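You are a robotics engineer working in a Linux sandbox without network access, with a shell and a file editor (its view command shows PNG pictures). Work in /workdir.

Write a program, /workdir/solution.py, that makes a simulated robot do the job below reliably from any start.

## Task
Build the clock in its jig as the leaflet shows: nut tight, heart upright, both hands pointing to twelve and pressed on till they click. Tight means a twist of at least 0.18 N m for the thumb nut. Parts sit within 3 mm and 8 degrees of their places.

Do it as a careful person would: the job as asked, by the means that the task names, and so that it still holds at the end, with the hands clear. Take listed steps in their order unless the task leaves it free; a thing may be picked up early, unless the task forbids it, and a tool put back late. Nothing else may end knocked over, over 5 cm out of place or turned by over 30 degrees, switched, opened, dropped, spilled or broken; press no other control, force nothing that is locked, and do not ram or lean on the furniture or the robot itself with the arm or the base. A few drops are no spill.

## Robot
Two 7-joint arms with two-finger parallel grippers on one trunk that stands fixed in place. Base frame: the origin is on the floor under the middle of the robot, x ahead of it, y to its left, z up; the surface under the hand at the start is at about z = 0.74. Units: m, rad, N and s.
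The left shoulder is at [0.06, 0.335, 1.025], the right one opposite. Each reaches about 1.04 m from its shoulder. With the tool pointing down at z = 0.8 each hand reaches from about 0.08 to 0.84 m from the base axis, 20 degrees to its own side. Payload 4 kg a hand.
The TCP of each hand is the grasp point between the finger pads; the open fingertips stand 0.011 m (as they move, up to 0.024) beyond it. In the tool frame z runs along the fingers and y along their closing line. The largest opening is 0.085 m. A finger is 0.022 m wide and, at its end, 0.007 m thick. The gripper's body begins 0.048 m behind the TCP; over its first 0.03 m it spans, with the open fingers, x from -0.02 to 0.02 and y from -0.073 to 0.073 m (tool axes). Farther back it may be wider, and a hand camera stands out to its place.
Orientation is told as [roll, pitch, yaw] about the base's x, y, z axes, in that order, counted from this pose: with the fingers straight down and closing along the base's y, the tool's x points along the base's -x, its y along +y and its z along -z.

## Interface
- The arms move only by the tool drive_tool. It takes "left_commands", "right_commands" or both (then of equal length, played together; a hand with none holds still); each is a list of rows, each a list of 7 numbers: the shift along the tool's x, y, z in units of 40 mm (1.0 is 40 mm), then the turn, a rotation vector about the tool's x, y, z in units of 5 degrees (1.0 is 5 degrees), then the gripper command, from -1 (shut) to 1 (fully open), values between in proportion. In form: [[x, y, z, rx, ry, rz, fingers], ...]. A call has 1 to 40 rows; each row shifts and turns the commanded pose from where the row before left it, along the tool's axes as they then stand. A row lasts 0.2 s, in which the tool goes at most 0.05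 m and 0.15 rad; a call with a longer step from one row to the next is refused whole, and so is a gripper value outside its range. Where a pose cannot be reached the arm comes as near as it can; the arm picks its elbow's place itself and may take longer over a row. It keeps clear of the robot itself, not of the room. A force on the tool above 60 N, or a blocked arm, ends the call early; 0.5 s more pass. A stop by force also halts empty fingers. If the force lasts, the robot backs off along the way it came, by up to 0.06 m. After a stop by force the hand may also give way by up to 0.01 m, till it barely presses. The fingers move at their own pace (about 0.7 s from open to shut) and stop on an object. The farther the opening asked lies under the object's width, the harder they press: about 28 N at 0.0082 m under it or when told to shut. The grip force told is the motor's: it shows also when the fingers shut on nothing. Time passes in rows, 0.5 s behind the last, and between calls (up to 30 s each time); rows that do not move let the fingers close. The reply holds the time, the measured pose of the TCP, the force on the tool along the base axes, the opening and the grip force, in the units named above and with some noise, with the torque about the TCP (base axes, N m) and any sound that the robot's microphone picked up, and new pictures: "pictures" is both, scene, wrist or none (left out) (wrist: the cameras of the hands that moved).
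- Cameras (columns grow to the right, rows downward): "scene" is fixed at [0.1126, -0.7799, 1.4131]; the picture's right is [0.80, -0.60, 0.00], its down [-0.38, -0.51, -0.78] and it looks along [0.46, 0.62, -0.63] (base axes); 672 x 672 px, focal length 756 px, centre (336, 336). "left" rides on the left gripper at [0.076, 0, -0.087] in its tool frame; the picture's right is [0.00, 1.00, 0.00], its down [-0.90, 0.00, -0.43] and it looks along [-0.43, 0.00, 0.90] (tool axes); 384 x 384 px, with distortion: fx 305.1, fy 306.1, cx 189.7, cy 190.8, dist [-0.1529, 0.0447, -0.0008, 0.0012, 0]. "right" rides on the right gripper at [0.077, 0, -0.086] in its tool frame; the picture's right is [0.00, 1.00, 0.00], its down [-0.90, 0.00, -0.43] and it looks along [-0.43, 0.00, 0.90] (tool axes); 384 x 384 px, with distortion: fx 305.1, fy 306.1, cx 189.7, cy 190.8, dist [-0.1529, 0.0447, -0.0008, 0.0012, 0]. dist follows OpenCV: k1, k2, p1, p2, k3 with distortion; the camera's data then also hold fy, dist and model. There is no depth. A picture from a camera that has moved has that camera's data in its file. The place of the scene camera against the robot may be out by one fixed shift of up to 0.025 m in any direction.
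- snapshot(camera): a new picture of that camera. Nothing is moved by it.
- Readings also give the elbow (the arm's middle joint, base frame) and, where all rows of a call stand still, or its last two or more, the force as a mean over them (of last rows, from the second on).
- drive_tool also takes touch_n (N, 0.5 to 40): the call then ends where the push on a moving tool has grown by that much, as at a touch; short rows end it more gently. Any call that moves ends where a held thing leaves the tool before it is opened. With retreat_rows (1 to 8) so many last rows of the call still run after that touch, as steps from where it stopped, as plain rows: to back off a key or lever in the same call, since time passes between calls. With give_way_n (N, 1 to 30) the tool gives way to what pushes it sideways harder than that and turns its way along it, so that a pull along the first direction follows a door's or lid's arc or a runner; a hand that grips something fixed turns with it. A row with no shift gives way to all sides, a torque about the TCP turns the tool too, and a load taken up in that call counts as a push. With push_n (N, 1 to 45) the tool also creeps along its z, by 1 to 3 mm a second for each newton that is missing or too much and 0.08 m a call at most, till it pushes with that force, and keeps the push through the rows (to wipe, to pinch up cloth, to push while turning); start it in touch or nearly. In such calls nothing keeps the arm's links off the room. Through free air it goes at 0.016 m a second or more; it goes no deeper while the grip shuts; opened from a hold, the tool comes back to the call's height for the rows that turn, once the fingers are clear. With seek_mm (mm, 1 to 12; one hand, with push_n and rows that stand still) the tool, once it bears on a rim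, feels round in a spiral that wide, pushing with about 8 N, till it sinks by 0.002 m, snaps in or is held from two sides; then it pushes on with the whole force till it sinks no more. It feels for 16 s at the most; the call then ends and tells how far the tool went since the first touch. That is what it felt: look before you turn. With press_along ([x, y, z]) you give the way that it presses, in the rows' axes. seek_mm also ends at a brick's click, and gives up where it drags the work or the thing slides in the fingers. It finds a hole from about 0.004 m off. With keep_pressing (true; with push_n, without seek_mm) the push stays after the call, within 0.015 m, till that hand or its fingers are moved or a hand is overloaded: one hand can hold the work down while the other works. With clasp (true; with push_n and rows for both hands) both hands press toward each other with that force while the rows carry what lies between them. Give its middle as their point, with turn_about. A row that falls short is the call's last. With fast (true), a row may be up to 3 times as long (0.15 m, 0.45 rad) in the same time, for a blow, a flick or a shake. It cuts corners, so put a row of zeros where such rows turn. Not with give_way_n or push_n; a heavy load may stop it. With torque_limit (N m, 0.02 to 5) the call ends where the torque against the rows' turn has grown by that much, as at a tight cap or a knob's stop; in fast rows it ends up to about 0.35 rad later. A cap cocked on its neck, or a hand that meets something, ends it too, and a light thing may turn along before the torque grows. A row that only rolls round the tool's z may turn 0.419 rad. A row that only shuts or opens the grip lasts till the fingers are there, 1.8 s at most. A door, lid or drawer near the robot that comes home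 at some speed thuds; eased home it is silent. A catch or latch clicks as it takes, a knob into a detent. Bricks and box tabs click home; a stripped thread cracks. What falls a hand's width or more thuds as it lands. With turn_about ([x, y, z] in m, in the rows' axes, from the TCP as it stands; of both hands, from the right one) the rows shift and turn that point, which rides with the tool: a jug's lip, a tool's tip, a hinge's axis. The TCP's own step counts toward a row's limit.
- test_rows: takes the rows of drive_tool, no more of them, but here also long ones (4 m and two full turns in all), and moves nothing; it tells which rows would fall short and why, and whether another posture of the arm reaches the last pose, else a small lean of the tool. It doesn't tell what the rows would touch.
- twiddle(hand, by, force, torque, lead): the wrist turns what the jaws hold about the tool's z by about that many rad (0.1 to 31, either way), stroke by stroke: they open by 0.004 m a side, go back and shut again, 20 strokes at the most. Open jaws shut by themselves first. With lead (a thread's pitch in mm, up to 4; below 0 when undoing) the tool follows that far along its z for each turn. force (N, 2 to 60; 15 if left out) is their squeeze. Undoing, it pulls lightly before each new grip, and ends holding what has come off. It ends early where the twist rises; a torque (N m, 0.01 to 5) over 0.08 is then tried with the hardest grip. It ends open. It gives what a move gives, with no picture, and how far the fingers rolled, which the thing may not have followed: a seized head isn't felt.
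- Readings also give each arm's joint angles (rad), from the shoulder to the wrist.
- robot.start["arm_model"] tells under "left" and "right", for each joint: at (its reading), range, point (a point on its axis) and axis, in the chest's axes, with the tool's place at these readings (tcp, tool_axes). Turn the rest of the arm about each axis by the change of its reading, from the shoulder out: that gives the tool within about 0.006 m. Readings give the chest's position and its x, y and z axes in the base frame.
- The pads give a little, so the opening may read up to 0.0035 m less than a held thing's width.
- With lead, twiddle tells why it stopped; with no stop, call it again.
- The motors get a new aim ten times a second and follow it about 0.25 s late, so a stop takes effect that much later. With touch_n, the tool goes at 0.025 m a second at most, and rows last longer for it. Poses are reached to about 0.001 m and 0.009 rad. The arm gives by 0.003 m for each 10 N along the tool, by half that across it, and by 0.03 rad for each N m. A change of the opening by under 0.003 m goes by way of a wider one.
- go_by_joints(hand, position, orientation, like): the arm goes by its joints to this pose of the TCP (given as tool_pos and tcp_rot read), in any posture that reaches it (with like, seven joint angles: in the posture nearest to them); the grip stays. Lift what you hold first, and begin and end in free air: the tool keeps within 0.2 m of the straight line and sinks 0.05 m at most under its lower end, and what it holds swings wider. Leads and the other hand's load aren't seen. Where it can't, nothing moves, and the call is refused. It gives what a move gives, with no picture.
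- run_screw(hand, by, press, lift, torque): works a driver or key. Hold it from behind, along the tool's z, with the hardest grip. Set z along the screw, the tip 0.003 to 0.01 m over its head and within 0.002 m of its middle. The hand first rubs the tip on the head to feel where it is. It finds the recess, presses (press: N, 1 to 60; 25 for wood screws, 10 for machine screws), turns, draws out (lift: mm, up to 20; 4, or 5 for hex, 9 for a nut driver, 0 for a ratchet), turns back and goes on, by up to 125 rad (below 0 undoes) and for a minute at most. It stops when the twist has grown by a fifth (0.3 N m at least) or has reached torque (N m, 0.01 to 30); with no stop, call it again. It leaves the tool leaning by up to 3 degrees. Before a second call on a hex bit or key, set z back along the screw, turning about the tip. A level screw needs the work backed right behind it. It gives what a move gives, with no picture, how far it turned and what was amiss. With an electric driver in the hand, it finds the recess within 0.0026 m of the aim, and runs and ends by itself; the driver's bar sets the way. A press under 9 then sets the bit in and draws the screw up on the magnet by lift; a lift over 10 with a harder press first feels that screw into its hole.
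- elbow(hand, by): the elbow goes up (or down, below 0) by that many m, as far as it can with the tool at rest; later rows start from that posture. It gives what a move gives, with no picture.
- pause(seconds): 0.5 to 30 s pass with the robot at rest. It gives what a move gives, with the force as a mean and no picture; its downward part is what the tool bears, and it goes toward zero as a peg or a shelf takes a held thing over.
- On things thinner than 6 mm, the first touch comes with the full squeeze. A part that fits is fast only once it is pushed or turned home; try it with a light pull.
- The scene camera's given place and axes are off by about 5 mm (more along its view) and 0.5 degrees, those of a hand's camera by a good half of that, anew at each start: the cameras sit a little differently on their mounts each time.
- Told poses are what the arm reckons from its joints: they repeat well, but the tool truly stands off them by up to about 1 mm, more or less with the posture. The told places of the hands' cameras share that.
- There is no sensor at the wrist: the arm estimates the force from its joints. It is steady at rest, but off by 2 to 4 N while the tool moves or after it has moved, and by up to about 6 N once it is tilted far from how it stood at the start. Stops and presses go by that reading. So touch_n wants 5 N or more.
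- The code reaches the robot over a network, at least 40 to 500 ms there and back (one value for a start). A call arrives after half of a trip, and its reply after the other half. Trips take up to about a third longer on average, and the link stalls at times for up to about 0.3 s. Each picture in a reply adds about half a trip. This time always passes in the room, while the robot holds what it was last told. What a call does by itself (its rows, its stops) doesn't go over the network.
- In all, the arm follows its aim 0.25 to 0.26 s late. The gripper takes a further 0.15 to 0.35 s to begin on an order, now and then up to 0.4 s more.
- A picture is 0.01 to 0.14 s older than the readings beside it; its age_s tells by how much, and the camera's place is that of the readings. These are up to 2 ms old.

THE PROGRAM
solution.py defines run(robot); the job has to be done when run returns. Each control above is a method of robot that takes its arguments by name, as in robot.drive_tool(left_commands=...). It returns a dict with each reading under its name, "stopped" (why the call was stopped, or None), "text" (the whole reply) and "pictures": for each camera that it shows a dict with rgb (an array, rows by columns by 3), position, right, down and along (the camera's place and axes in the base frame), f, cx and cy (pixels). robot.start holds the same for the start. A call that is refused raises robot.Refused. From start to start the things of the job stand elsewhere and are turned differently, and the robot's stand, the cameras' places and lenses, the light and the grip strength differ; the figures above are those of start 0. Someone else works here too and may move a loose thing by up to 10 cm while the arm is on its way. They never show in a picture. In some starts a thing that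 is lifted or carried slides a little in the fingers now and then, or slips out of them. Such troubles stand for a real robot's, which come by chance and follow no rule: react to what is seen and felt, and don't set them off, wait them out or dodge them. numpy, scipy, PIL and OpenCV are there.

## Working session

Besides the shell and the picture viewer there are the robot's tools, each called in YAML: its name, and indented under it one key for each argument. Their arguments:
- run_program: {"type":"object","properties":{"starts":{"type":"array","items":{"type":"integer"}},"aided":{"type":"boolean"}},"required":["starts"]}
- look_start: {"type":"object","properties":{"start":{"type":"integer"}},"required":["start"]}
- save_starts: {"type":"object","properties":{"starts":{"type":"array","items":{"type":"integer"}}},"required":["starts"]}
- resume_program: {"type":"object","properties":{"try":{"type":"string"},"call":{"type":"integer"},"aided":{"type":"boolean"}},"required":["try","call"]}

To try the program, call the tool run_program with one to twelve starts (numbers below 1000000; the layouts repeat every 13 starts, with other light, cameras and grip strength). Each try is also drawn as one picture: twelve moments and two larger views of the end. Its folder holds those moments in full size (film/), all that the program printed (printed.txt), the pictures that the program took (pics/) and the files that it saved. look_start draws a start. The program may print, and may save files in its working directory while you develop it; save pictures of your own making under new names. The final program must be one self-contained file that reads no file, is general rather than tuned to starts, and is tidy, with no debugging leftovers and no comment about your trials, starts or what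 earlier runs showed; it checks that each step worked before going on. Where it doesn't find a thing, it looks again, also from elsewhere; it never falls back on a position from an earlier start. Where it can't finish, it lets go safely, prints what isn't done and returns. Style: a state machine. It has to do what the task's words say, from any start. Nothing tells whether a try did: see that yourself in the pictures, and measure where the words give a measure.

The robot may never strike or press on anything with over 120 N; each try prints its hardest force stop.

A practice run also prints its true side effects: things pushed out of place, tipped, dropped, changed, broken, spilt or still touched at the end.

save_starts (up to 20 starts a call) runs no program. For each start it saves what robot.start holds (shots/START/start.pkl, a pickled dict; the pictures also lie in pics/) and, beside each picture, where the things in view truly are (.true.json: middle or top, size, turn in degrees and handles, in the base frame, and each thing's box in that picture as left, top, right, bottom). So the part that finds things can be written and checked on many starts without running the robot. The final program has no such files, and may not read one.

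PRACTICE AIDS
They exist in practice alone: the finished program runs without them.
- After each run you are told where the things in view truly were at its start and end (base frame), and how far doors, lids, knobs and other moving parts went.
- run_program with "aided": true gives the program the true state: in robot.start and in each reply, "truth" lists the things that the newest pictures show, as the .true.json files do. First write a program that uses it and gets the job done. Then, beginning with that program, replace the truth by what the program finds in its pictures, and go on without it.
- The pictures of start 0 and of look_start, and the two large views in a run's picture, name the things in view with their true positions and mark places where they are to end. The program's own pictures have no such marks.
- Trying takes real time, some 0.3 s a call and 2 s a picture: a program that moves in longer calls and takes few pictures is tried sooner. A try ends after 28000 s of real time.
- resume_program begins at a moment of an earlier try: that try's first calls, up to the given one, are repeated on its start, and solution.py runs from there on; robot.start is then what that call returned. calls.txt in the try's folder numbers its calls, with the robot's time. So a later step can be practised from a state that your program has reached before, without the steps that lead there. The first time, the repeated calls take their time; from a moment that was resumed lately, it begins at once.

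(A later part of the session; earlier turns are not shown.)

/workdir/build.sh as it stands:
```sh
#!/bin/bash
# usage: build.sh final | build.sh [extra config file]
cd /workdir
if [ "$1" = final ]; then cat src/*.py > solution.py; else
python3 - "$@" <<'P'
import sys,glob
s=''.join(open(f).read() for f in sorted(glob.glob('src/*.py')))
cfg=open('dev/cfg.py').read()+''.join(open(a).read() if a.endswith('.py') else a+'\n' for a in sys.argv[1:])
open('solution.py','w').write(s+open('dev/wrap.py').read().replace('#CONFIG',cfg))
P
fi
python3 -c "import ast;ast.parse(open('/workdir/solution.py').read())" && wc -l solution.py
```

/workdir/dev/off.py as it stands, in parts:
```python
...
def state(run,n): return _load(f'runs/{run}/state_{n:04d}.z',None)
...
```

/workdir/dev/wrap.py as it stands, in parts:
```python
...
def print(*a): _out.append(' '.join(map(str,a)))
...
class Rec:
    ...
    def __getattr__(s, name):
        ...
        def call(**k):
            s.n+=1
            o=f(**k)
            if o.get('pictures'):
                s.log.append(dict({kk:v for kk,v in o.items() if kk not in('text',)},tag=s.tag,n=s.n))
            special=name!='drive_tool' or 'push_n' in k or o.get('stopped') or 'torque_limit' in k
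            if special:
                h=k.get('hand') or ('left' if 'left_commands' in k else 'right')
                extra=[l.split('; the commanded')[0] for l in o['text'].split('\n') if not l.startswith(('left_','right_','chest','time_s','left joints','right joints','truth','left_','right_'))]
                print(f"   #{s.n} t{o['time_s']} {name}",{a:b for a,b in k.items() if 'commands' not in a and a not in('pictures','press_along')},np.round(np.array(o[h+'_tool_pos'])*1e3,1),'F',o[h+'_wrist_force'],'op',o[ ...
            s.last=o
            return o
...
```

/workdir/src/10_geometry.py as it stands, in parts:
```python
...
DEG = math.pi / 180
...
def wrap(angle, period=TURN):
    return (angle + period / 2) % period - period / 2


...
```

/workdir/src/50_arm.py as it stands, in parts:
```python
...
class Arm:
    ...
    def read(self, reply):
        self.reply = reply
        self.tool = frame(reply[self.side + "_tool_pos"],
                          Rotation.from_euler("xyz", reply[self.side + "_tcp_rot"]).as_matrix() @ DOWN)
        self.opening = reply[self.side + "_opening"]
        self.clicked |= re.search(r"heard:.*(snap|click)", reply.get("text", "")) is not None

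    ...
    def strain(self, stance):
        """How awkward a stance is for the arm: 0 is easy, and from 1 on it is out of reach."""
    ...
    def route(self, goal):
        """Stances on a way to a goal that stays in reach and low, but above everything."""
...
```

```bash
cd /workdir && cat dev/off.py | head -40; cat dev/cfg.py; cat dev/sumry.py; sed -n 80,140p dev/wrap.py
```

```text
import sys,glob,os
sys.path.insert(0,'dev')
_src=''.join(open(f).read() for f in sorted(glob.glob('src/*.py')))
exec(compile(_src,'src','exec'))
_w=open('dev/wrap.py').read().replace('#CONFIG',open('dev/cfg.py').read()).replace("def print(*a): _out.append(' '.join(map(str,a)))","")
exec(compile(_w,'wrap','exec'))
exec(open('dev/lib.py').read().split('\n',2)[2])
np.set_printoptions(suppress=True,linewidth=170)
def state(run,n): return _load(f'runs/{run}/state_{n:04d}.z',None)
def showmap(b,name='v/a.png',marks=()):
    im=PAL[b.bench.labels].copy()
    for m in marks: cv2.circle(im,tuple(map(int,b.bench.cell(m)))[::-1],6,(255,0,255),2)
    cv2.imwrite(name,im[::-1,::-1,::-1][100:,100:-100])
SAVE=('choose','seat')
STOP=None
HOOK=None
KEEP=True
import sys,re,glob,collections
for r in sorted(glob.glob(f'/workdir/runs/{sys.argv[1]}_*'),key=lambda s:int(s.split('start')[1])):
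    t=open(r+'/debug.txt').read()
    st=collections.Counter(re.findall(r'^#\d+ t\S+ (\w+)',t,re.M))
    seeks=[]; cur=''
    for l in t.split('\n'):
        m=re.match(r'#\d+ t\S+ \w+ (.*) \(',l)
        if m: cur=m[1]
        if 'seek_mm' in l:
            d=re.search(r'touch: (\[.*?\])',l); seeks.append((l.split()[0],cur.replace(' peg at ',''),[round(v*1e3,1) for v in eval(d[1])] if d else None,'sank' in l))
    print(r.split('_')[-1],{k:st[k] for k in ('survey','locate','grasp','set_down','align','seat','recover','tighten','inspect')},'unw',t.count('go_by_joints'))
    print('   seeks',*seeks)
    for l in t.split('\n'):
        if l and not l.startswith(('#',' ')) and 'built' not in l or 'lower short' in l: print('   !',l[:150])
    return p,sc,ag
_sdial=search_dial
def search_dial(views,spot):
    _quiet[0]+=1; t=time.process_time()
    try: p,ag=_sdial(views,spot)
    finally: _quiet[0]-=1
    if _rec[0] and p is not None:
        print(f"   #{_rec[0].n} search dial {_ps(p)} ag {ag:.2f} {time.process_time()-t:.1f}s"); _tile(views[-1],DIAL,p,f"{_rec[0].n} dial {ag:.2f}")
    return p,ag
_hold=find_hold
def _truth(reply,part):
    T=reply.get('truth') or []; T=T['things'] if isinstance(T,dict) else T
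    return T
def find_hold(part,hold,view,*a,**k):
    _quiet[0]+=1; t=time.process_time()
    try: h,ag=_hold(part,hold,view,*a,**k)
    finally: _quiet[0]-=1
    r=_rec[0]
    if r:
        p=view.tool@h; pts=part.shape.points; c=apply(p,(pts.min(0)+pts.max(0))/2)
        tr=[t for t in _truth(r.last,part) if norm(t['centre']-c)<0.02]
        tr=f"truth-fit {np.round((tr[0]['centre']-c)@view.tool[:3,:3]*1e3,1)} tilt {tr[0]['tilt']} yaw {wrap((tr[0]['yaw']+90)*DEG-azimuth(p[:3,0]),part.period or 1e-3)/DEG:.0f}" if tr else ''
        print(f"   #{r.n} hold d{np.round((apply(h,part.shape.middle)-apply(hold,part.shape.middle))*1e3,1)} w{np.round(spin_vector(h[:3,:3]@hold[:3,:3].T)/DEG,1)} lean {lean(p)/DEG:.0f} ag {ag:.2f} {time.process_time()-t:.1f}s {tr}")
        _tile(view,part.shape,p,f"{r.n} hold {ag:.2f}"); r.log[-1]['hold']=(part.name,hold.copy(),np.array(view.pose))
    return h,ag
_lower=Arm.lower
def _lw(self,goal,*a,**k):
    r=_lower(self,goal,*a,**k)
    if not r and not self.reply['stopped']: print('   lower short',_st(goal),np.round(self.tool[:3,3]*1e3,1),self.reply[self.side+'_wrist_force'],self.reply[self.side+'_joint angles'])
    return r
Arm.lower=_lw
def _wrapstate(name):
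    f=getattr(Builder,name)
    def g(b):
        r=b.robot; r.tag=name+' '+(b.part.name if b.part else '')
        open('debug.txt','w').write('\n'.join(_out)+'\n')
        if name in SAVE: _dump(b,f'state_{r.n:04d}.z')
        t=time.process_time()
        if name not in('choose',): print(f"#{r.n} t{r.last['time_s'] if 'last' in r.__dict__ else 0} {r.tag} ({time.time()-_t0:.0f})")
        if STOP and STOP(b,name): return State.DONE
        out=f(b)
        if name=='plan' and out is State.GRASP:
            m=b.move; print(f"   cost {m.cost:.2f} {m.arm.side} grasp{_st(m.grasp)} put{_st(m.put)} w{m.width*1e3:.1f} op{m.opening*1e3:.1f} final {m.final} {time.process_time()-t:.1f}s")
        if name in('grasp','seat','tighten') and b.move:
            a=b.move.arm; print(f"   opening {a.opening*1e3:.1f} tool-put {np.round((a.tool[:3,3]-b.move.put[:3])*1e3,1) if name!='grasp' else ''}")
        return out
    setattr(Builder,name,g)
def run(robot):
    for s in State:
        if s is not State.DONE: _wrapstate(s.name.lower())
    r=_rec[0]=Rec(robot,RESUME[1] if RESUME else 0)
    b=_load(f'/workdir/runs/{RESUME[0]}/state_{RESUME[1]:04d}.z',r) if RESUME else Builder(r)
    for a in b.arms: vars(a).setdefault('cramped',False)
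    try:
        if HOOK: HOOK(b)
        b.run()
    except Exception: _print(traceback.format_exc()[-900:]); print(traceback.format_exc())
    finally:
        if KEEP: open('log.z','wb').write(zlib.compress(pickle.dumps(r.log),1))
        for k in range(0,len(_tiles),40):
            ims=_tiles[k:k+40]
```

View /workdir/runs/023_start64/film.png

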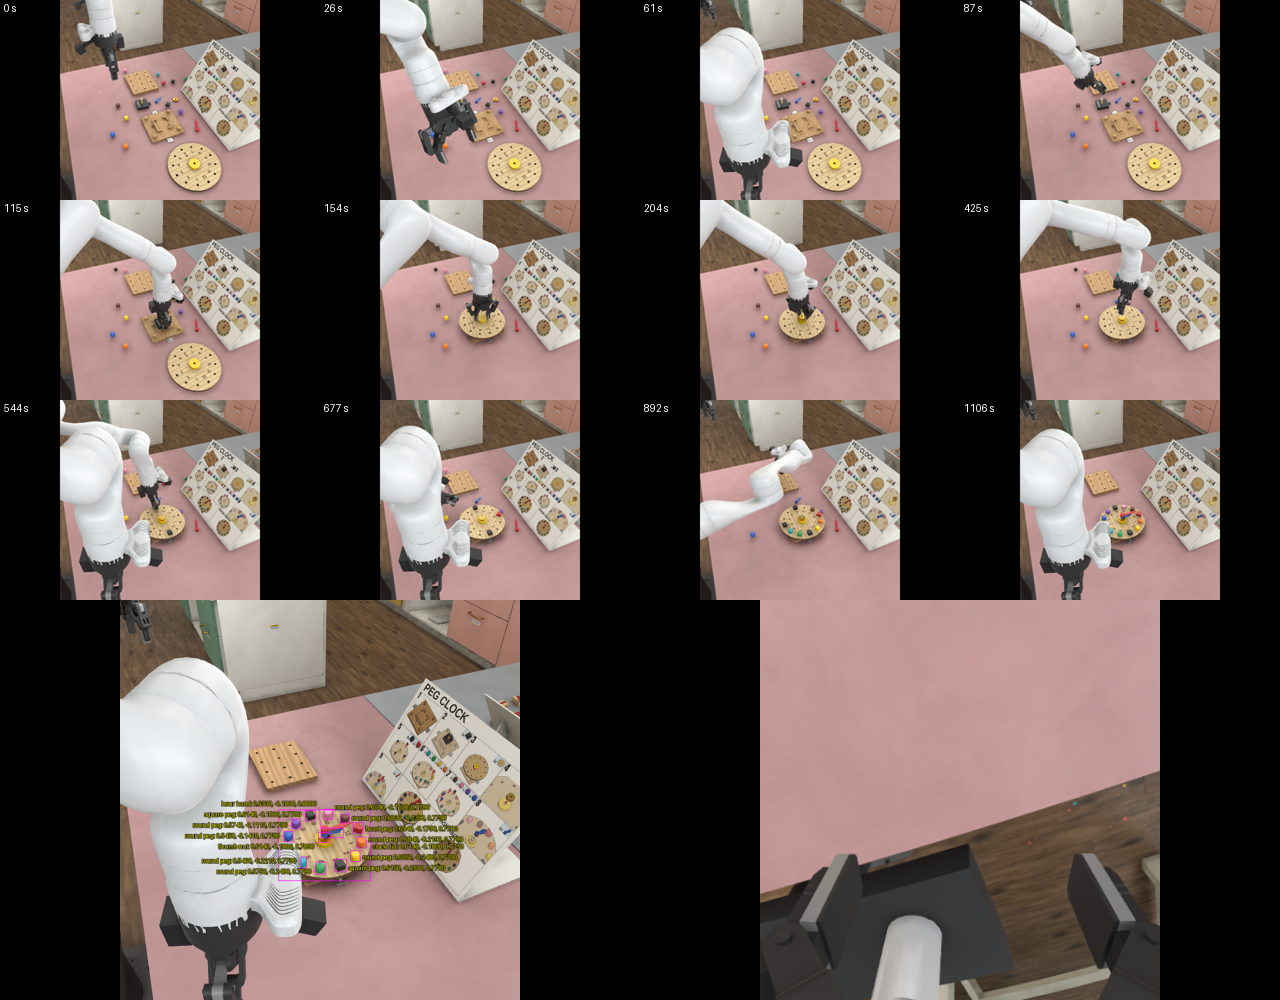

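```bash
cd /workdir && cat > /tmp/t.py <<'E'
exec(open('dev/off.py').read())
for run in ('023_start64','023_start58','023_start62','023_start68'):
    n=sorted(int(f[-6:-2]) for f in glob.glob(f'runs/{run}/state_*.z'))[-1]
    b=state(run,n)
    import pickle
    for a in b.arms:
        for p in ([0.42,a.sign*0.18,1.08],[0.42,a.sign*0.2,1.02],[0.45,a.sign*0.15,1.05],[0.40,a.sign*0.15,1.02]):
            g=np.r_[p,a.sign*170*DEG,0]
            w=a.route(g)
            print(run,a.side,p,round(a.strain(g),2),None if w is None else len(w), round(a.strain(a.home),2))
E
python3 /tmp/t.py; python3 - <<'E'
import pickle,glob,numpy as np
for s in range(0,33,3):
    d=pickle.load(open(f'/workdir/shots/{s}/start.pkl','rb'))
    print(s,d['left_tool_pos'],d['right_tool_pos'],np.round(d['pictures']['scene']['position'],2))
E
```

```text
023_start64 right [0.42, -0.18, 1.08] 0.3 27 0.55
023_start64 right [0.42, -0.2, 1.02] 0.21 25 0.55
023_start64 right [0.45, -0.15, 1.05] 0.0 25 0.55
023_start64 right [0.4, -0.15, 1.02] 0.19 26 0.55
023_start64 left [0.42, 0.18, 1.08] 0.29 28 0.54
023_start64 left [0.42, 0.2, 1.02] 0.21 26 0.54
023_start64 left [0.45, 0.15, 1.05] 0.0 29 0.54
023_start64 left [0.4, 0.15, 1.02] 0.18 29 0.54
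023_start58 right [0.42, -0.18, 1.08] 0.27 27 0.51
023_start58 right [0.42, -0.2, 1.02] 0.18 25 0.51
023_start58 right [0.45, -0.15, 1.05] 0.0 26 0.51
023_start58 right [0.4, -0.15, 1.02] 0.16 27 0.51
023_start58 left [0.42, 0.18, 1.08] 0.31 28 0.56
023_start58 left [0.42, 0.2, 1.02] 0.22 26 0.56
023_start58 left [0.45, 0.15, 1.05] 0.0 29 0.56
023_start58 left [0.4, 0.15, 1.02] 0.2 29 0.56
023_start62 right [0.42, -0.18, 1.08] 0.28 27 0.54
023_start62 right [0.42, -0.2, 1.02] 0.2 25 0.54
023_start62 right [0.45, -0.15, 1.05] 0.0 25 0.54
023_start62 right [0.4, -0.15, 1.02] 0.18 26 0.54
023_start62 left [0.42, 0.18, 1.08] 0.28 28 0.54
023_start62 left [0.42, 0.2, 1.02] 0.2 26 0.54
023_start62 left [0.45, 0.15, 1.05] 0.0 29 0.54
023_start62 left [0.4, 0.15, 1.02] 0.17 29 0.54
023_start68 right [0.42, -0.18, 1.08] 0.33 27 0.57
023_start68 right [0.42, -0.2, 1.02] 0.24 25 0.57
023_start68 right [0.45, -0.15, 1.05] 0.0 26 0.57
023_start68 right [0.4, -0.15, 1.02] 0.21 27 0.57
023_start68 left [0.42, 0.18, 1.08] 0.3 28 0.55
023_start68 left [0.42, 0.2, 1.02] 0.22 26 0.55
023_start68 left [0.45, 0.15, 1.05] 0.0 29 0.55
023_start68 left [0.4, 0.15, 1.02] 0.19 29 0.55
0 [0.4285, 0.1678, 1.0816] [0.4219, -0.183, 1.078] [ 0.11 -0.78  1.41]
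3 [0.517, 0.167, 1.0151] [0.5149, -0.3577, 1.016] [ 0.18 -0.89  1.49]
6 [0.5173, 0.1664, 1.0068] [0.5467, -0.418, 1.0138] [0.21 0.19 1.62]
9 [0.4225, 0.3424, 1.0859] [0.3755, -0.0219, 1.046] [0.22 0.78 1.26]
12 [0.495, 0.2244, 1.0166] [0.5129, -0.1791, 1.0464] [ 0.37 -0.81  1.43]
15 [0.4553, 0.2965, 1.0717] [0.5131, -0.1788, 1.0055] [0.17 1.02 1.63]
18 [0.4815, 0.2518, 1.0785] [0.4485, -0.1013, 1.0357] [0.03 0.65 1.12]
21 [0.446, 0.1132, 1.0512] [0.5048, -0.3719, 1.0477] [ 0.26 -0.22  1.88]
24 [0.4337, 0.1522, 1.0818] [0.4198, -0.188, 1.0737] [0.12 0.52 1.21]
27 [0.5076, 0.1929, 1.026] [0.5518, -0.2975, 0.9882] [0.32 0.7  1.42]
30 [0.5071, 0.1955, 1.0473] [0.4941, -0.2265, 0.991] [ 0.32 -0.84  1.38]
```

```bash
cd /workdir && for s in 62 67 64; do echo == $s; grep -n "twiddle" runs/023_start$s/debug.txt | cut -c1-420; grep -A3 "fit NUT" runs/023_start$s/debug.txt | grep NUT | tail -1; done
python3 - <<'E'
f='/workdir/dev/wrap.py'; s=open(f).read()
s=s.replace("or 'torque_limit' in k","or 'torque_limit' in k or 'heard' in o['text']"); open(f,'w').write(s)
E
./build.sh "RESUME=('023_start64',296)"
```

```text
== 62
86:   #88 t371.9 twiddle {'hand': 'right', 'by': 31, 'force': 15, 'torque': 0.27} [ 612.4 -179.8  811.6] F [1.8, -1.7, 1.8] op 0.0356 fingers rolled: 15.708 | strokes: 6
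87:   #91 t445.2 twiddle {'hand': 'right', 'by': 31, 'force': 15, 'torque': 0.27} [ 614.2 -179.9  811.5] F [0.1, -1.7, 1.8] op 0.0356 fingers rolled: 15.533 | strokes: 6
88:   #94 t504.8 twiddle {'hand': 'right', 'by': 31, 'force': 15, 'torque': 0.27} [ 614.4 -180.1  811.8] F [-0.8, -3.1, 2.0] op 0.0361 fingers rolled: 6.667 | strokes: 6 | stopped: the twist at the wrist rose to the torque asked for
89:   #97 t539.3 twiddle {'hand': 'right', 'by': 31, 'force': 15, 'torque': 0.27} [ 614.  -179.9  813.9] F [-0.8, -1.3, 2.7] op 0.0381 fingers rolled: 3.962 | strokes: 4 | stopped: the twist at the wrist rose to the torque asked for
90:   #100 t571.2 twiddle {'hand': 'right', 'by': 31, 'force': 15, 'torque': 0.27} [ 613.8 -180.3  813.5] F [-0.6, -2.2, 1.4] op 0.0356 fingers rolled: 3.403 | strokes: 4 | stopped: the twist at the wrist rose to the torque asked for
   #104 fit NUT (613.3,-180.6,785.1 yaw4.6 lean0.0) ag 0.82 d[-0.3  0.9 -4. ] w[0.  0.  4.1]
== 67
75:   #86 t341.1 twiddle {'hand': 'right', 'by': 31, 'force': 15, 'torque': 0.27} [664.4 -30.  810.3] F [-0.8, -1.9, 2.1] op 0.0381 fingers rolled: 15.01 | strokes: 6
76:   #89 t416.5 twiddle {'hand': 'right', 'by': 31, 'force': 15, 'torque': 0.27} [664.1 -30.4 811. ] F [-0.2, 1.0, -0.8] op 0.0384 fingers rolled: 15.708 | strokes: 6
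77:   #92 t471.9 twiddle {'hand': 'right', 'by': 31, 'force': 15, 'torque': 0.27} [664.  -30.5 811.6] F [-0.1, -1.1, 0.8] op 0.0381 fingers rolled: 7.645 | strokes: 5 | stopped: the twist at the wrist rose to the torque asked for
78:   #95 t505.7 twiddle {'hand': 'right', 'by': 31, 'force': 15, 'torque': 0.27} [664.  -29.8 812.8] F [-1.4, 0.2, 1.5] op 0.0357 fingers rolled: 4.311 | strokes: 4 | stopped: the twist at the wrist rose to the torque asked for
79:   #98 t533.3 twiddle {'hand': 'right', 'by': 31, 'force': 15, 'torque': 0.27} [664.6 -30.6 812.7] F [0.5, 0.0, 0.5] op 0.036 fingers rolled: 1.972 | strokes: 4 | stopped: the twist at the wrist rose to the torque asked for
   #102 fit NUT (664.7,-30.0,785.8 yaw2.0 lean0.0) ag 0.68 d[ 0.1  0.4 -2.6] w[0.  0.  3.2]
== 64
62:   #70 t276.5 twiddle {'hand': 'right', 'by': 31, 'force': 15, 'torque': 0.27} [ 613.9 -179.6  810. ] F [0.1, 0.0, -1.1] op 0.0373 fingers rolled: 15.708 | strokes: 6
63:   #73 t350.9 twiddle {'hand': 'right', 'by': 31, 'force': 15, 'torque': 0.27} [ 613.9 -180.   811.8] F [0.6, 0.2, -3.3] op 0.0356 fingers rolled: 15.708 | strokes: 6
64:   #76 t403.7 twiddle {'hand': 'right', 'by': 31, 'force': 15, 'torque': 0.27} [ 612.8 -180.   810.8] F [-1.6, 0.9, 0.8] op 0.0356 fingers rolled: 7.016 | strokes: 5 | stopped: the twist at the wrist rose to the torque asked for
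65:   #79 t417.2 twiddle {'hand': 'right', 'by': 31, 'force': 15, 'torque': 0.27} [ 613.9 -179.8  812.2] F [-1.2, 1.4, -0.7] op 0.0351 fingers rolled: 0.035 | strokes: 2 | stopped: the twist at the wrist rose to the torque asked for
   #83 fit NUT (614.2,-179.1,785.6 yaw-1.8 lean0.0) ag 0.78 d[ 0.  -0.4 -2.2] w[ 0.  0. -3.]
2088 solution.py
```

resume_program:
  try: "023_start64"
  call: 296

```text
start 64: the program ran to its end; ended at 1108 s after 19 calls; force stops 0; side effects: none; picture: runs/024_start64/film.png
truly, at the start (base frame, m): clock movement middle [0.583, -0.022, 0.771], turned -95.0 degrees; clock dial middle [0.647, -0.411, 0.749], turned -171.0 degrees; round peg middle [0.397, -0.154, 0.752], turned 18.0 degrees; heart peg middle [0.736, 0.088, 0.751], turned -145.0 degrees; round peg middle [0.477, -0.085, 0.752], turned 103.0 degrees; round peg middle [0.579, 0.285, 0.752], turned -72.0 degrees; square peg middle [0.53, 0.316, 0.751], turned 96.0 degrees; round peg middle [0.742, 0.174, 0.752], turned -65.0 degrees; round peg middle [0.431, -0.232, 0.752], turned 136.0 degrees; square peg middle [0.792, 0.079, 0.751], turned 46.0 degrees; round peg middle [0.464, 0.011, 0.752], turned -46.0 degrees; square peg middle [0.689, -0.077, 0.751], turned 43.0 degrees; round peg middle [0.87, 0.07, 0.752], turned 23.0 degrees; round peg middle [0.725, -0.146, 0.752], turned -159.0 degrees; thumb nut middle [0.745, -0.051, 0.744], turned 59.0 degrees; hour hand middle [0.665, -0.016, 0.745], turned -54.0 degrees
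truly, at the end (base frame, m): clock movement middle [0.622, -0.18, 0.781], turned -90.0 degrees; clock dial middle [0.614, -0.179, 0.775], turned -89.0 degrees; round peg middle [0.544, -0.14, 0.779], turned 18.0 degrees; heart peg middle [0.694, -0.179, 0.778], turned -89.0 degrees; round peg middle [0.655, -0.248, 0.779], turned 89.0 degrees; round peg middle [0.653, -0.11, 0.779], turned -98.0 degrees; square peg middle [0.613, -0.099, 0.778], turned 90.0 degrees; round peg middle [0.545, -0.22, 0.779], turned -106.0 degrees; round peg middle [0.684, -0.219, 0.779], turned 136.0 degrees; square peg middle [0.534, -0.18, 0.778], turned 91.0 degrees; round peg middle [0.683, -0.139, 0.779], turned -74.0 degrees; square peg middle [0.615, -0.259, 0.778], turned 1.0 degrees; round peg middle [0.575, -0.249, 0.779], turned -8.0 degrees; round peg middle [0.573, -0.111, 0.779], turned -144.0 degrees; thumb nut middle [0.614, -0.18, 0.789], turned 28.0 degrees; hour hand middle [0.633, -0.179, 0.8], turned -89.0 degrees
The clock is built.
calls 315 cpu 7 built 17
```

```bash
cd /workdir && grep -n "drive_tool\|^#" runs/024_start64/debug.txt | cut -c1-220; grep -n "heard" runs/023_start64/debug.txt | cut -c1-330
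```

```text
1:#296 t0 locate minute hand (1603)
3:#298 t1060.6 plan minute hand (1611)
5:#298 t1060.6 grasp minute hand (1611)
13:#302 t1071.7 align minute hand (1627)
16:#304 t1077.1 point minute hand (1639)
18:#307 t1082.6 seat minute hand (1656)
19:   #308 t1085.9 drive_tool {'touch_n': 6} [ 614.9 -180.   831.3] F [0.4, -0.6, -0.1] op 0.0157 heard: snap | stopped in row 8 (right): TOUCH
20:   #309 t1087.2 drive_tool {'push_n': 8} [ 615.2 -179.9  831.2] F [-2.4, -0.8, 7.4] op 0.0157 
22:#309 t1087.2 check minute hand (1672)
25:#311 t1091.3 inspect  (1680)
41:#314 t1102.3 finish  (1694)
335:   #293 t1050.9 drive_tool {'push_n': 10, 'seek_mm': 4} [ 609.6 -179.2  820.1] F [0.5, -0.8, -0.8] op 0.0143 the right tool went since the first touch: [-0.0037, -0.0005, -0.0103] | heard: snap | stopped in row 4 (right): it sank and bears again, or is held from two sides
```

```bash
cd /workdir && ./build.sh
```

```text
2087 solution.py
```

run_program:
  starts: [70,71,72,73,74,75,76,77,78,79,80,81]

```text
start 70: the program ran to its end; ended at 1314 s after 356 calls; force stops 0; side effects: none; picture: runs/025_start70/film.png
truly, at the start (base frame, m): clock movement middle [0.585, 0.014, 0.771], turned -10.0 degrees; clock dial middle [0.595, -0.463, 0.749], turned 81.0 degrees; round peg middle [0.712, 0.08, 0.752], turned -158.0 degrees; heart peg middle [0.517, 0.228, 0.751], turned -163.0 degrees; round peg middle [0.739, 0.239, 0.752], turned 111.0 degrees; round peg middle [0.682, -0.216, 0.752], turned -87.0 degrees; square peg middle [0.756, -0.099, 0.751], turned 24.0 degrees; round peg middle [0.711, 0.029, 0.752], turned -123.0 degrees; round peg middle [0.66, 0.009, 0.752], turned 171.0 degrees; square peg middle [0.704, 0.328, 0.751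], turned 134.0 degrees; round peg middle [0.649, 0.058, 0.752], turned 124.0 degrees; square peg middle [0.522, 0.02, 0.751], turned -32.0 degrees; round peg middle [0.752, 0.132, 0.752], turned -104.0 degrees; round peg middle [0.414, 0.079, 0.752], turned 136.0 degrees; thumb nut middle [0.744, -0.031, 0.744], turned 24.0 degrees; hour hand middle [0.403, 0.026, 0.745], turned 108.0 degrees
truly, at the end (base frame, m): clock movement middle [0.622, -0.13, 0.781], turned -90.0 degrees; clock dial middle [0.614, -0.13, 0.775], turned -90.0 degrees; round peg middle [0.545, -0.09, 0.779], turned 170.0 degrees; round peg middle [0.654, -0.061, 0.779], turned -150.0 degrees; square peg middle [0.615, -0.05, 0.778], turned 0.0 degrees; round peg middle [0.545, -0.17, 0.779], turned -139.0 degrees; square peg middle [0.614, -0.21, 0.778], turned 90.0 degrees; round peg middle [0.684, -0.09, 0.779], turned 107.0 degrees; square peg middle [0.535, -0.13, 0.778], turned -90.0 degrees; round peg middle [0.574, -0.2, 0.779], turned -130.0 degrees; round peg middle [0.575, -0.061, 0.779], turned 121.0 degrees; thumb nut middle [0.614, -0.13, 0.789], turned -21.0 degrees
SET_DOWN pink peg at 10: it slipped out of the fingers
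GRASP dial: it slipped out of the fingers
the square peg at 9 is not seen to be in its place
The clock is built.
calls 356 cpu 82 built 17

start 71: the program ran to its end; ended at 1062 s after 280 calls; force stops 0; side effects: none; picture: runs/025_start71/film.png
truly, at the start (base frame, m): clock movement middle [0.583, -0.095, 0.771], turned -95.0 degrees; clock dial middle [0.491, -0.523, 0.749], turned -61.0 degrees; round peg middle [0.777, 0.074, 0.752], turned 90.0 degrees; heart peg middle [0.746, -0.232, 0.751], turned -166.0 degrees; round peg middle [0.427, -0.236, 0.752], turned 174.0 degrees; round peg middle [0.712, -0.356, 0.752], turned 7.0 degrees; square peg middle [0.667, 0.218, 0.751], turned 150.0 degrees; round peg middle [0.775, -0.026, 0.752], turned 88.0 degrees; round peg middle [0.75, -0.083, 0.752], turned -142.0 degrees; square peg middle [0.754, -0.308, 0.751], turned -96.0 degrees; round peg middle [0.736, -0.188, 0.752], turned -100.0 degrees; square peg middle [0.62, -0.161, 0.751], turned -149.0 degrees; round peg middle [0.755, 0.017, 0.752], turned -22.0 degrees; round peg middle [0.706, -0.3, 0.752], turned -77.0 degrees; thumb nut middle [0.882, -0.014, 0.744], turned 158.0 degrees; hour hand middle [0.736, -0.134, 0.745], turned -61.0 degrees
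truly, at the end (base frame, m): clock movement middle [0.622, -0.279, 0.781], turned -90.0 degrees; clock dial middle [0.614, -0.28, 0.775], turned -90.0 degrees; round peg middle [0.544, -0.24, 0.779], turned 61.0 degrees; heart peg middle [0.694, -0.28, 0.778], turned -90.0 degrees; round peg middle [0.654, -0.349, 0.779], turned -171.0 degrees; round peg middle [0.654, -0.211, 0.779], turned 29.0 degrees; square peg middle [0.534, -0.28, 0.778], turned 90.0 degrees; round peg middle [0.545, -0.32, 0.779], turned 15.0 degrees; round peg middle [0.683, -0.32, 0.779], turned -140.0 degrees; square peg middle [0.614, -0.36, 0.778], turned -90.0 degrees; round peg middle [0.683, -0.24, 0.779], turned -100.0 degrees; square peg middle [0.614, -0.2, 0.778], turned -90.0 degrees; round peg middle [0.574, -0.349, 0.779], turned -22.0 degrees; round peg middle [0.574, -0.211, 0.779], turned -46.0 degrees; thumb nut middle [0.614, -0.279, 0.789], turned 124.0 degrees; hour hand middle [0.633, -0.279, 0.8], turned -89.0 degrees
The clock is built.
calls 280 cpu 66 built 17

start 72: the program ran to its end; ended at 1312 s after 335 calls; force stops 0; side effects: none; picture: runs/025_start72/film.png
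truly, at the start (base frame, m): clock movement middle [0.555, -0.001, 0.771], turned -86.0 degrees; clock dial middle [0.415, -0.404, 0.749], turned 156.0 degrees; round peg middle [0.858, 0.125, 0.752], turned 68.0 degrees; heart peg middle [0.444, 0.072, 0.751], turned -63.0 degrees; round peg middle [0.736, -0.118, 0.752], turned -73.0 degrees; round peg middle [0.34, 0.019, 0.752], turned 147.0 degrees; square peg middle [0.649, -0.085, 0.749], turned -92.0 degrees; round peg middle [0.491, -0.175, 0.752], turned 40.0 degrees; round peg middle [0.736, 0.152, 0.752], turned -23.0 degrees; square peg middle [0.754, 0.199, 0.751], turned -153.0 degrees; round peg middle [0.581, 0.255, 0.752], turned -180.0 degrees; square peg middle [0.628, 0.022, 0.751], turned -13.0 degrees; round peg middle [0.748, -0.04, 0.752], turned 36.0 degrees; round peg middle [0.451, 0.23, 0.752], turned -44.0 degrees; thumb nut middle [0.614, -0.335, 0.744], turned 30.0 degrees; hour hand middle [0.503, -0.097, 0.745], turned 148.0 degrees
truly, at the end (base frame, m): clock movement middle [0.622, -0.18, 0.781], turned -90.0 degrees; clock dial middle [0.614, -0.18, 0.775], turned -90.0 degrees; round peg middle [0.546, -0.14, 0.779], turned -77.0 degrees; heart peg middle [0.694, -0.181, 0.778], turned -92.0 degrees; round peg middle [0.654, -0.25, 0.779], turned -73.0 degrees; square peg middle [0.615, -0.1, 0.778], turned -91.0 degrees; round peg middle [0.545, -0.22, 0.779], turned 41.0 degrees; round peg middle [0.683, -0.221, 0.779], turned -87.0 degrees; square peg middle [0.614, -0.26, 0.778], turned -90.0 degrees; round peg middle [0.684, -0.141, 0.779], turned 118.0 degrees; square peg middle [0.535, -0.18, 0.778], turned -90.0 degrees; round peg middle [0.574, -0.249, 0.779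], turned 26.0 degrees; round peg middle [0.575, -0.111, 0.779], turned -73.0 degrees; thumb nut middle [0.614, -0.18, 0.789], turned 10.0 degrees; minute hand middle [0.644, -0.181, 0.812], turned -91.0 degrees
ALIGN thumb nut: it slipped out of the fingers
ALIGN blue peg at 7: it cannot be seated as it lies in the fingers now
The clock is built.
calls 335 cpu 72 built 17

start 73: the program ran to its end; ended at 1106 s after 286 calls; force stops 0; side effects: none; picture: runs/025_start73/film.png
truly, at the start (base frame, m): clock movement middle [0.497, -0.082, 0.771], turned -175.0 degrees; clock dial middle [0.675, -0.525, 0.749], turned 79.0 degrees; round peg middle [0.408, -0.07, 0.752], turned 133.0 degrees; heart peg middle [0.409, 0.036, 0.751], turned 46.0 degrees; round peg middle [0.634, 0.233, 0.752], turned -33.0 degrees; round peg middle [0.64, -0.11, 0.752], turned 114.0 degrees; square peg middle [0.822, 0.004, 0.751], turned 64.0 degrees; round peg middle [0.536, -0.15, 0.752], turned -176.0 degrees; round peg middle [0.582, -0.089, 0.752], turned -95.0 degrees; square peg middle [0.642, -0.151, 0.751], turned -158.0 degrees; round peg middle [0.527, 0.224, 0.752], turned 128.0 degrees; square peg middle [0.504, 0.126, 0.751], turned 47.0 degrees; round peg middle [0.716, -0.098, 0.752], turned 58.0 degrees; round peg middle [0.624, -0.086, 0.75], turned 147.0 degrees; thumb nut middle [0.698, -0.168, 0.744], turned 23.0 degrees; hour hand middle [0.773, -0.351, 0.745], turned -166.0 degrees
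truly, at the end (base frame, m): clock movement middle [0.622, -0.28, 0.781], turned -90.0 degrees; clock dial middle [0.614, -0.281, 0.775], turned -90.0 degrees; round peg middle [0.545, -0.24, 0.779], turned 116.0 degrees; heart peg middle [0.694, -0.281, 0.778], turned -91.0 degrees; round peg middle [0.654, -0.35, 0.779], turned -80.0 degrees; round peg middle [0.655, -0.212, 0.779], turned 169.0 degrees; square peg middle [0.534, -0.28, 0.778], turned -1.0 degrees; round peg middle [0.545, -0.32, 0.779], turned 167.0 degrees; round peg middle [0.683, -0.321, 0.779], turned -126.0 degrees; square peg middle [0.614, -0.361, 0.778], turned -90.0 degrees; round peg middle [0.684, -0.241, 0.779], turned 96.0 degrees; square peg middle [0.615, -0.201, 0.778], turned 0.0 degrees; round peg middle [0.574, -0.35, 0.779], turned 42.0 degrees; round peg middle [0.575, -0.211, 0.779], turned -25.0 degrees; thumb nut middle [0.614, -0.28, 0.789], turned -21.0 degrees; hour hand middle [0.633, -0.281, 0.8], turned -91.0 degrees
the movement is no longer where it was
The clock is built.
calls 286 cpu 65 built 17

start 74: the program ran to its end; ended at 1135 s after 309 calls; force stops 0; side effects: none; picture: runs/025_start74/film.png
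truly, at the start (base frame, m): clock movement middle [0.631, 0.107, 0.771], turned 90.0 degrees; clock dial middle [0.581, -0.379, 0.749], turned -9.0 degrees; round peg middle [0.448, 0.214, 0.752], turned -175.0 degrees; heart peg middle [0.763, 0.16, 0.751], turned -104.0 degrees; round peg middle [0.452, 0.127, 0.752], turned 69.0 degrees; round peg middle [0.719, -0.095, 0.752], turned 167.0 degrees; square peg middle [0.405, 0.288, 0.751], turned -153.0 degrees; round peg middle [0.505, -0.085, 0.752], turned 71.0 degrees; round peg middle [0.74, 0.107, 0.752], turned 97.0 degrees; square peg middle [0.765, -0.02, 0.751], turned 5.0 degrees; round peg middle [0.498, 0.008, 0.752], turned 75.0 degrees; square peg middle [0.553, 0.414, 0.751], turned 137.0 degrees; round peg middle [0.596, 0.44, 0.752], turned 26.0 degrees; round peg middle [0.809, 0.201, 0.752], turned -56.0 degrees; thumb nut middle [0.511, 0.29, 0.744], turned -175.0 degrees; hour hand middle [0.747, 0.241, 0.745], turned -33.0 degrees
truly, at the end (base frame, m): clock movement middle [0.622, -0.08, 0.781], turned -90.0 degrees; clock dial middle [0.615, -0.08, 0.775], turned -90.0 degrees; round peg middle [0.545, -0.04, 0.779], turned 151.0 degrees; heart peg middle [0.694, -0.081, 0.778], turned -91.0 degrees; round peg middle [0.654, -0.15, 0.779], turned 37.0 degrees; round peg middle [0.655, -0.011, 0.779], turned 162.0 degrees; square peg middle [0.614, -0.16, 0.778], turned 180.0 degrees; round peg middle [0.545, -0.12, 0.779], turned 68.0 degrees; round peg middle [0.683, -0.12, 0.779], turned 80.0 degrees; square peg middle [0.615, 0.0, 0.778], turned 0.0 degrees; round peg middle [0.684, -0.041, 0.779], turned 57.0 degrees; square peg middle [0.535, -0.08, 0.778], turned 90.0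 degrees; round peg middle [0.574, -0.149, 0.779], turned -36.0 degrees; round peg middle [0.575, -0.01, 0.779], turned -71.0 degrees; thumb nut middle [0.614, -0.08, 0.789], turned 126.0 degrees; hour hand middle [0.633, -0.08, 0.8], turned -90.0 degrees
The clock is built.
calls 309 cpu 69 built 17

start 75: the program ran to its end; ended at 1148 s after 305 calls; force stops 0; side effects: none; picture: runs/025_start75/film.png
truly, at the start (base frame, m): clock movement middle [0.538, -0.049, 0.771], turned 71.0 degrees; clock dial middle [0.569, -0.53, 0.749], turned -95.0 degrees; round peg middle [0.772, 0.173, 0.752], turned 177.0 degrees; heart peg middle [0.439, 0.149, 0.751], turned 32.0 degrees; round peg middle [0.493, -0.126, 0.752], turned 98.0 degrees; round peg middle [0.662, -0.019, 0.752], turned 175.0 degrees; square peg middle [0.726, 0.111, 0.751], turned 48.0 degrees; round peg middle [0.727, -0.039, 0.752], turned -63.0 degrees; round peg middle [0.447, -0.05, 0.752], turned 5.0 degrees; square peg middle [0.666, 0.029, 0.749], turned -168.0 degrees; round peg middle [0.753, 0.249, 0.752], turned 44.0 degrees; square peg middle [0.811, 0.221, 0.751], turned -40.0 degrees; round peg middle [0.481, 0.102, 0.752], turned 117.0 degrees; round peg middle [0.732, 0.158, 0.752], turned 7.0 degrees; thumb nut middle [0.567, 0.281, 0.744], turned 5.0 degrees; hour hand middle [0.874, 0.105, 0.745], turned -57.0 degrees
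truly, at the end (base frame, m): clock dial middle [0.615, -0.18, 0.775], turned -90.0 degrees; round peg middle [0.545, -0.14, 0.779], turned 144.0 degrees; square peg middle [0.615, -0.1, 0.778], turned -179.0 degrees; round peg middle [0.575, -0.111, 0.779], turned -23.0 degrees; hour hand middle [0.634, -0.18, 0.8], turned -90.0 degrees
GRASP minute hand: the fingers closed to 0 mm on it
The clock is built.
calls 305 cpu 67 built 17

start 76: the program ran to its end; ended at 1269 s after 351 calls; force stops 0; side effects: none; picture: runs/025_start76/film.png
truly, at the start (base frame, m): clock movement middle [0.666, 0.22, 0.771], turned 7.0 degrees; clock dial middle [0.514, -0.549, 0.749], turned 69.0 degrees; round peg middle [0.813, -0.043, 0.752], turned 10.0 degrees; heart peg middle [0.865, 0.058, 0.751], turned -78.0 degrees; round peg middle [0.678, -0.101, 0.752], turned 150.0 degrees; round peg middle [0.702, -0.154, 0.752], turned -137.0 degrees; square peg middle [0.725, -0.064, 0.751], turned -4.0 degrees; round peg middle [0.653, -0.163, 0.752], turned -1.0 degrees; round peg middle [0.667, 0.168, 0.752], turned -58.0 degrees; square peg middle [0.767, -0.161, 0.751], turned 160.0 degrees; round peg middle [0.757, 0.101, 0.752], turned -22.0 degrees; square peg middle [0.355, 0.055, 0.751], turned -71.0 degrees; round peg middle [0.765, 0.12, 0.75], turned -175.0 degrees; round peg middle [0.444, 0.156, 0.752], turned -67.0 degrees; thumb nut middle [0.611, -0.118, 0.744], turned -152.0 degrees; hour hand middle [0.771, -0.216, 0.745], turned 134.0 degrees
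truly, at the end (base frame, m): clock movement middle [0.622, -0.28, 0.781], turned -90.0 degrees; clock dial middle [0.614, -0.28, 0.775], turned -90.0 degrees; round peg middle [0.545, -0.24, 0.779], turned -5.0 degrees; heart peg middle [0.694, -0.281, 0.778], turned -92.0 degrees; round peg middle [0.654, -0.35, 0.779], turned 135.0 degrees; round peg middle [0.654, -0.211, 0.779], turned -138.0 degrees; square peg middle [0.534, -0.28, 0.778], turned 0.0 degrees; round peg middle [0.544, -0.32, 0.779], turned -46.0 degrees; round peg middle [0.683, -0.32, 0.779], turned 42.0 degrees; square peg middle [0.614, -0.201, 0.778], turned 180.0 degrees; round peg middle [0.683, -0.24, 0.779], turned -38.0 degrees; square peg middle [0.613, -0.36, 0.778], turned -90.0 degrees; round peg middle [0.574, -0.349, 0.779], turned -169.0 degrees; round peg middle [0.574, -0.211, 0.779], turned -97.0 degrees; thumb nut middle [0.614, -0.28, 0.789], turned -165.0 degrees; hour hand middle [0.633, -0.28, 0.8], turned -91.0 degrees
the dial is no longer where it was
the heart peg at 12 is not seen to be in its place
LOCATE heart peg at 12: the left arm stopped on its way: None
RECOVER heart peg at 12: the left arm finds no way
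The clock is built.
calls 351 cpu 74 built 17

start 77: the program ran to its end; ended at 1017 s after 270 calls; force stops 0; side effects: none; picture: runs/025_start77/film.png
truly, at the start (base frame, m): clock movement middle [0.583, -0.022, 0.771], turned -95.0 degrees; clock dial middle [0.647, -0.411, 0.749], turned -171.0 degrees; round peg middle [0.397, -0.154, 0.752], turned 18.0 degrees; heart peg middle [0.736, 0.088, 0.751], turned -145.0 degrees; round peg middle [0.477, -0.085, 0.752], turned 103.0 degrees; round peg middle [0.579, 0.285, 0.752], turned -72.0 degrees; square peg middle [0.53, 0.316, 0.751], turned 96.0 degrees; round peg middle [0.742, 0.174, 0.752], turned -65.0 degrees; round peg middle [0.431, -0.232, 0.752], turned 136.0 degrees; square peg middle [0.792, 0.079, 0.751], turned 46.0 degrees; round peg middle [0.464, 0.011, 0.752], turned -46.0 degrees; square peg middle [0.689, -0.077, 0.751], turned 43.0 degrees; round peg middle [0.87, 0.07, 0.752], turned 23.0 degrees; round peg middle [0.725, -0.146, 0.752], turned -159.0 degrees; thumb nut middle [0.745, -0.051, 0.744], turned 59.0 degrees; hour hand middle [0.665, -0.016, 0.745], turned -54.0 degrees
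truly, at the end (base frame, m): clock movement middle [0.622, -0.18, 0.781], turned -90.0 degrees; clock dial middle [0.614, -0.181, 0.775], turned -91.0 degrees; round peg middle [0.545, -0.14, 0.779], turned 4.0 degrees; heart peg middle [0.694, -0.182, 0.778], turned -91.0 degrees; square peg middle [0.614, -0.261, 0.778], turned 89.0 degrees; round peg middle [0.545, -0.22, 0.779], turned -100.0 degrees; round peg middle [0.683, -0.221, 0.779], turned 139.0 degrees; square peg middle [0.534, -0.18, 0.778], turned 89.0 degrees; round peg middle [0.574, -0.249, 0.779], turned -7.0 degrees; thumb nut middle [0.614, -0.18, 0.789], turned 0.0 degrees; minute hand middle [0.644, -0.181, 0.812], turned -91.0 degrees
The clock is built.
calls 270 cpu 60 built 17

start 78: the program ran to its end; ended at 1095 s after 308 calls; force stops 0; side effects: none; picture: runs/025_start78/film.png
truly, at the start (base frame, m): clock movement middle [0.561, -0.002, 0.771], turned 104.0 degrees; clock dial middle [0.47, -0.441, 0.749], turned -49.0 degrees; round peg middle [0.562, -0.085, 0.752], turned -36.0 degrees; heart peg middle [0.72, -0.066, 0.751], turned 53.0 degrees; round peg middle [0.434, -0.01, 0.752], turned 89.0 degrees; round peg middle [0.764, -0.164, 0.752], turned 92.0 degrees; square peg middle [0.452, -0.089, 0.751], turned 17.0 degrees; round peg middle [0.426, -0.154, 0.752], turned -28.0 degrees; round peg middle [0.481, -0.232, 0.752], turned 155.0 degrees; square peg middle [0.729, 0.058, 0.751], turned 152.0 degrees; round peg middle [0.84, 0.157, 0.752], turned 34.0 degrees; square peg middle [0.475, -0.159, 0.751], turned 112.0 degrees; round peg middle [0.463, 0.131, 0.752], turned -82.0 degrees; round peg middle [0.471, 0.217, 0.752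], turned 50.0 degrees; thumb nut middle [0.771, -0.066, 0.744], turned -46.0 degrees; hour hand middle [0.862, 0.073, 0.745], turned -119.0 degrees
truly, at the end (base frame, m): clock dial middle [0.614, -0.179, 0.775], turned -90.0 degrees; round peg middle [0.544, -0.14, 0.779], turned -36.0 degrees; heart peg middle [0.694, -0.179, 0.778], turned -90.0 degrees; round peg middle [0.655, -0.248, 0.779], turned 59.0 degrees; round peg middle [0.653, -0.11, 0.779], turned 97.0 degrees; square peg middle [0.615, -0.259, 0.778], turned 0.0 degrees; round peg middle [0.545, -0.22, 0.779], turned -41.0 degrees; round peg middle [0.684, -0.219, 0.779], turned 156.0 degrees; square peg middle [0.613, -0.099, 0.778], turned 90.0 degrees; round peg middle [0.683, -0.139, 0.779], turned 17.0 degrees; square peg middle [0.534, -0.18, 0.778], turned 90.0 degrees; round peg middle [0.575, -0.249, 0.779], turned -111.0 degrees; round peg middle [0.574, -0.11, 0.779], turned 21.0 degrees; thumb nut middle [0.614, -0.179, 0.789], turned -61.0 degrees; hour hand middle [0.633, -0.179, 0.8], turned -90.0 degrees; minute hand middle [0.644, -0.179, 0.812], turned -90.0 degrees
the pink peg at 10 is not seen to be in its place
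The clock is built.
calls 308 cpu 68 built 17

start 79: the program ran to its end; ended at 1058 s after 274 calls; force stops 0; side effects: none; picture: runs/025_start79/film.png
truly, at the start (base frame, m): clock movement middle [0.396, 0.039, 0.771], turned -162.0 degrees; clock dial middle [0.581, -0.522, 0.749], turned -126.0 degrees; round peg middle [0.438, -0.116, 0.752], turned 81.0 degrees; heart peg middle [0.425, 0.17, 0.751], turned -103.0 degrees; round peg middle [0.485, 0.036, 0.752], turned -142.0 degrees; round peg middle [0.795, 0.297, 0.752], turned -87.0 degrees; square peg middle [0.413, -0.045, 0.751], turned 161.0 degrees; round peg middle [0.677, 0.003, 0.752], turned -74.0 degrees; round peg middle [0.555, 0.315, 0.752], turned -133.0 degrees; square peg middle [0.532, -0.007, 0.751], turned 30.0 degrees; round peg middle [0.744, -0.03, 0.752], turned 47.0 degrees; square peg middle [0.622, -0.044, 0.751], turned 46.0 degrees; round peg middle [0.802, 0.097, 0.752], turned 103.0 degrees; round peg middle [0.485, 0.106, 0.752], turned -70.0 degrees; thumb nut middle [0.751, -0.278, 0.744], turned 159.0 degrees; hour hand middle [0.69, -0.069, 0.745], turned 91.0 degrees
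truly, at the end (base frame, m): clock movement middle [0.622, -0.18, 0.781], turned -90.0 degrees; clock dial middle [0.614, -0.18, 0.775], turned -90.0 degrees; round peg middle [0.545, -0.14, 0.779], turned 67.0 degrees; heart peg middle [0.694, -0.181, 0.778], turned -89.0 degrees; round peg middle [0.654, -0.25, 0.779], turned -172.0 degrees; round peg middle [0.655, -0.112, 0.779], turned -117.0 degrees; square peg middle [0.614, -0.26, 0.778], turned 91.0 degrees; round peg middle [0.545, -0.22, 0.779], turned -87.0 degrees; round peg middle [0.683, -0.221, 0.779], turned 179.0 degrees; square peg middle [0.615, -0.101, 0.778], turned -1.0 degrees; round peg middle [0.684, -0.141, 0.779], turned 28.0 degrees; square peg middle [0.535, -0.18, 0.778], turned 0.0 degrees; round peg middle [0.574, -0.25, 0.779], turned 87.0 degrees; round peg middle [0.575, -0.111, 0.779], turned -85.0 degrees; thumb nut middle [0.614, -0.18, 0.789], turned 93.0 degrees; hour hand middle [0.633, -0.18, 0.8], turned -91.0 degrees
The clock is built.
calls 274 cpu 61 built 17

start 80: the program ran to its end; ended at 1209 s after 326 calls; force stops 0; side effects: none; picture: runs/025_start80/film.png
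truly, at the start (base frame, m): clock movement middle [0.499, 0.103, 0.771], turned 154.0 degrees; clock dial middle [0.611, -0.375, 0.749], turned 23.0 degrees; round peg middle [0.527, 0.368, 0.752], turned -151.0 degrees; heart peg middle [0.568, 0.205, 0.751], turned -106.0 degrees; round peg middle [0.671, 0.473, 0.752], turned 172.0 degrees; round peg middle [0.701, 0.135, 0.752], turned 88.0 degrees; square peg middle [0.756, 0.101, 0.751], turned 109.0 degrees; round peg middle [0.843, 0.271, 0.752], turned 77.0 degrees; round peg middle [0.617, 0.125, 0.752], turned 49.0 degrees; square peg middle [0.802, 0.092, 0.751], turned 21.0 degrees; round peg middle [0.779, 0.443, 0.752], turned -114.0 degrees; square peg middle [0.925, 0.378, 0.751], turned -58.0 degrees; round peg middle [0.699, 0.079, 0.752], turned -170.0 degrees; round peg middle [0.516, 0.186, 0.752], turned -115.0 degrees; thumb nut middle [0.672, -0.196, 0.744], turned 168.0 degrees; hour hand middle [0.738, -0.187, 0.745], turned 70.0 degrees
truly, at the end (base frame, m): clock movement middle [0.672, -0.03, 0.781], turned -90.0 degrees; clock dial middle [0.664, -0.03, 0.775], turned -90.0 degrees; round peg middle [0.595, 0.011, 0.779], turned -180.0 degrees; round peg middle [0.704, 0.039, 0.779], turned 85.0 degrees; square peg middle [0.663, -0.11, 0.778], turned 180.0 degrees; round peg middle [0.594, -0.069, 0.779], turned 47.0 degrees; square peg middle [0.584, -0.03, 0.778], turned 90.0 degrees; square peg middle [0.664, 0.05, 0.778], turned 180.0 degrees; round peg middle [0.623, -0.099, 0.779], turned 160.0 degrees; round peg middle [0.624, 0.04, 0.779], turned -131.0 degrees; thumb nut middle [0.664, -0.03, 0.789], turned 158.0 degrees; minute hand middle [0.694, -0.03, 0.812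], turned -90.0 degrees
GRASP square peg at 6: the fingers closed to 0 mm on it
The clock is built.
calls 326 cpu 71 built 17

start 81: the program ran to its end; ended at 1581 s after 439 calls; force stops 0; side effects: none; picture: runs/025_start81/film.png
truly, at the start (base frame, m): clock movement middle [0.409, -0.159, 0.771], turned 119.0 degrees; clock dial middle [0.477, -0.54, 0.749], turned -154.0 degrees; round peg middle [0.43, 0.113, 0.752], turned 22.0 degrees; heart peg middle [0.732, 0.193, 0.751], turned -48.0 degrees; round peg middle [0.487, -0.377, 0.752], turned -180.0 degrees; round peg middle [0.577, -0.101, 0.752], turned 61.0 degrees; square peg middle [0.502, -0.248, 0.751], turned 135.0 degrees; round peg middle [0.687, -0.12, 0.752], turned -159.0 degrees; round peg middle [0.735, 0.121, 0.752], turned 13.0 degrees; square peg middle [0.643, -0.103, 0.751], turned 39.0 degrees; round peg middle [0.777, -0.044, 0.752], turned 36.0 degrees; square peg middle [0.788, 0.12, 0.751], turned 37.0 degrees; round peg middle [0.62, 0.24, 0.752], turned 127.0 degrees; round peg middle [0.75, -0.203, 0.752], turned -18.0 degrees; thumb nut middle [0.524, -0.131, 0.744], turned -84.0 degrees; hour hand middle [0.753, -0.32, 0.745], turned 133.0 degrees
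truly, at the end (base frame, m): clock movement middle [0.622, -0.279, 0.781], turned -90.0 degrees; clock dial middle [0.615, -0.279, 0.775], turned -90.0 degrees; heart peg middle [0.694, -0.279, 0.778], turned -90.0 degrees; round peg middle [0.655, -0.349, 0.779], turned -178.0 degrees; square peg middle [0.614, -0.199, 0.778], turned -180.0 degrees; round peg middle [0.684, -0.319, 0.779], turned -17.0 degrees; square peg middle [0.615, -0.359, 0.778], turned 2.0 degrees; round peg middle [0.684, -0.239, 0.779], turned 37.0 degrees; square peg middle [0.535, -0.28, 0.778], turned 0.0 degrees; round peg middle [0.575, -0.349, 0.779], turned 115.0 degrees; thumb nut middle [0.614, -0.279, 0.789], turned -138.0 degrees; hour hand middle [0.634, -0.279, 0.8], turned -90.0 degrees; minute hand middle [0.644, -0.279, 0.812], turned -90.0 degrees
GRASP minute hand: the fingers meet something on the way to it
ALIGN heart peg at 12: it cannot be seated as it lies in the fingers now
LOCATE heart peg at 12: the right arm finds no way
the heart peg at 12 is no longer where it was
SET_DOWN heart peg at 12: the right arm finds no way
the minute hand is not seen to be in its place
The clock is built.
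calls 439 cpu 115 built 17
```

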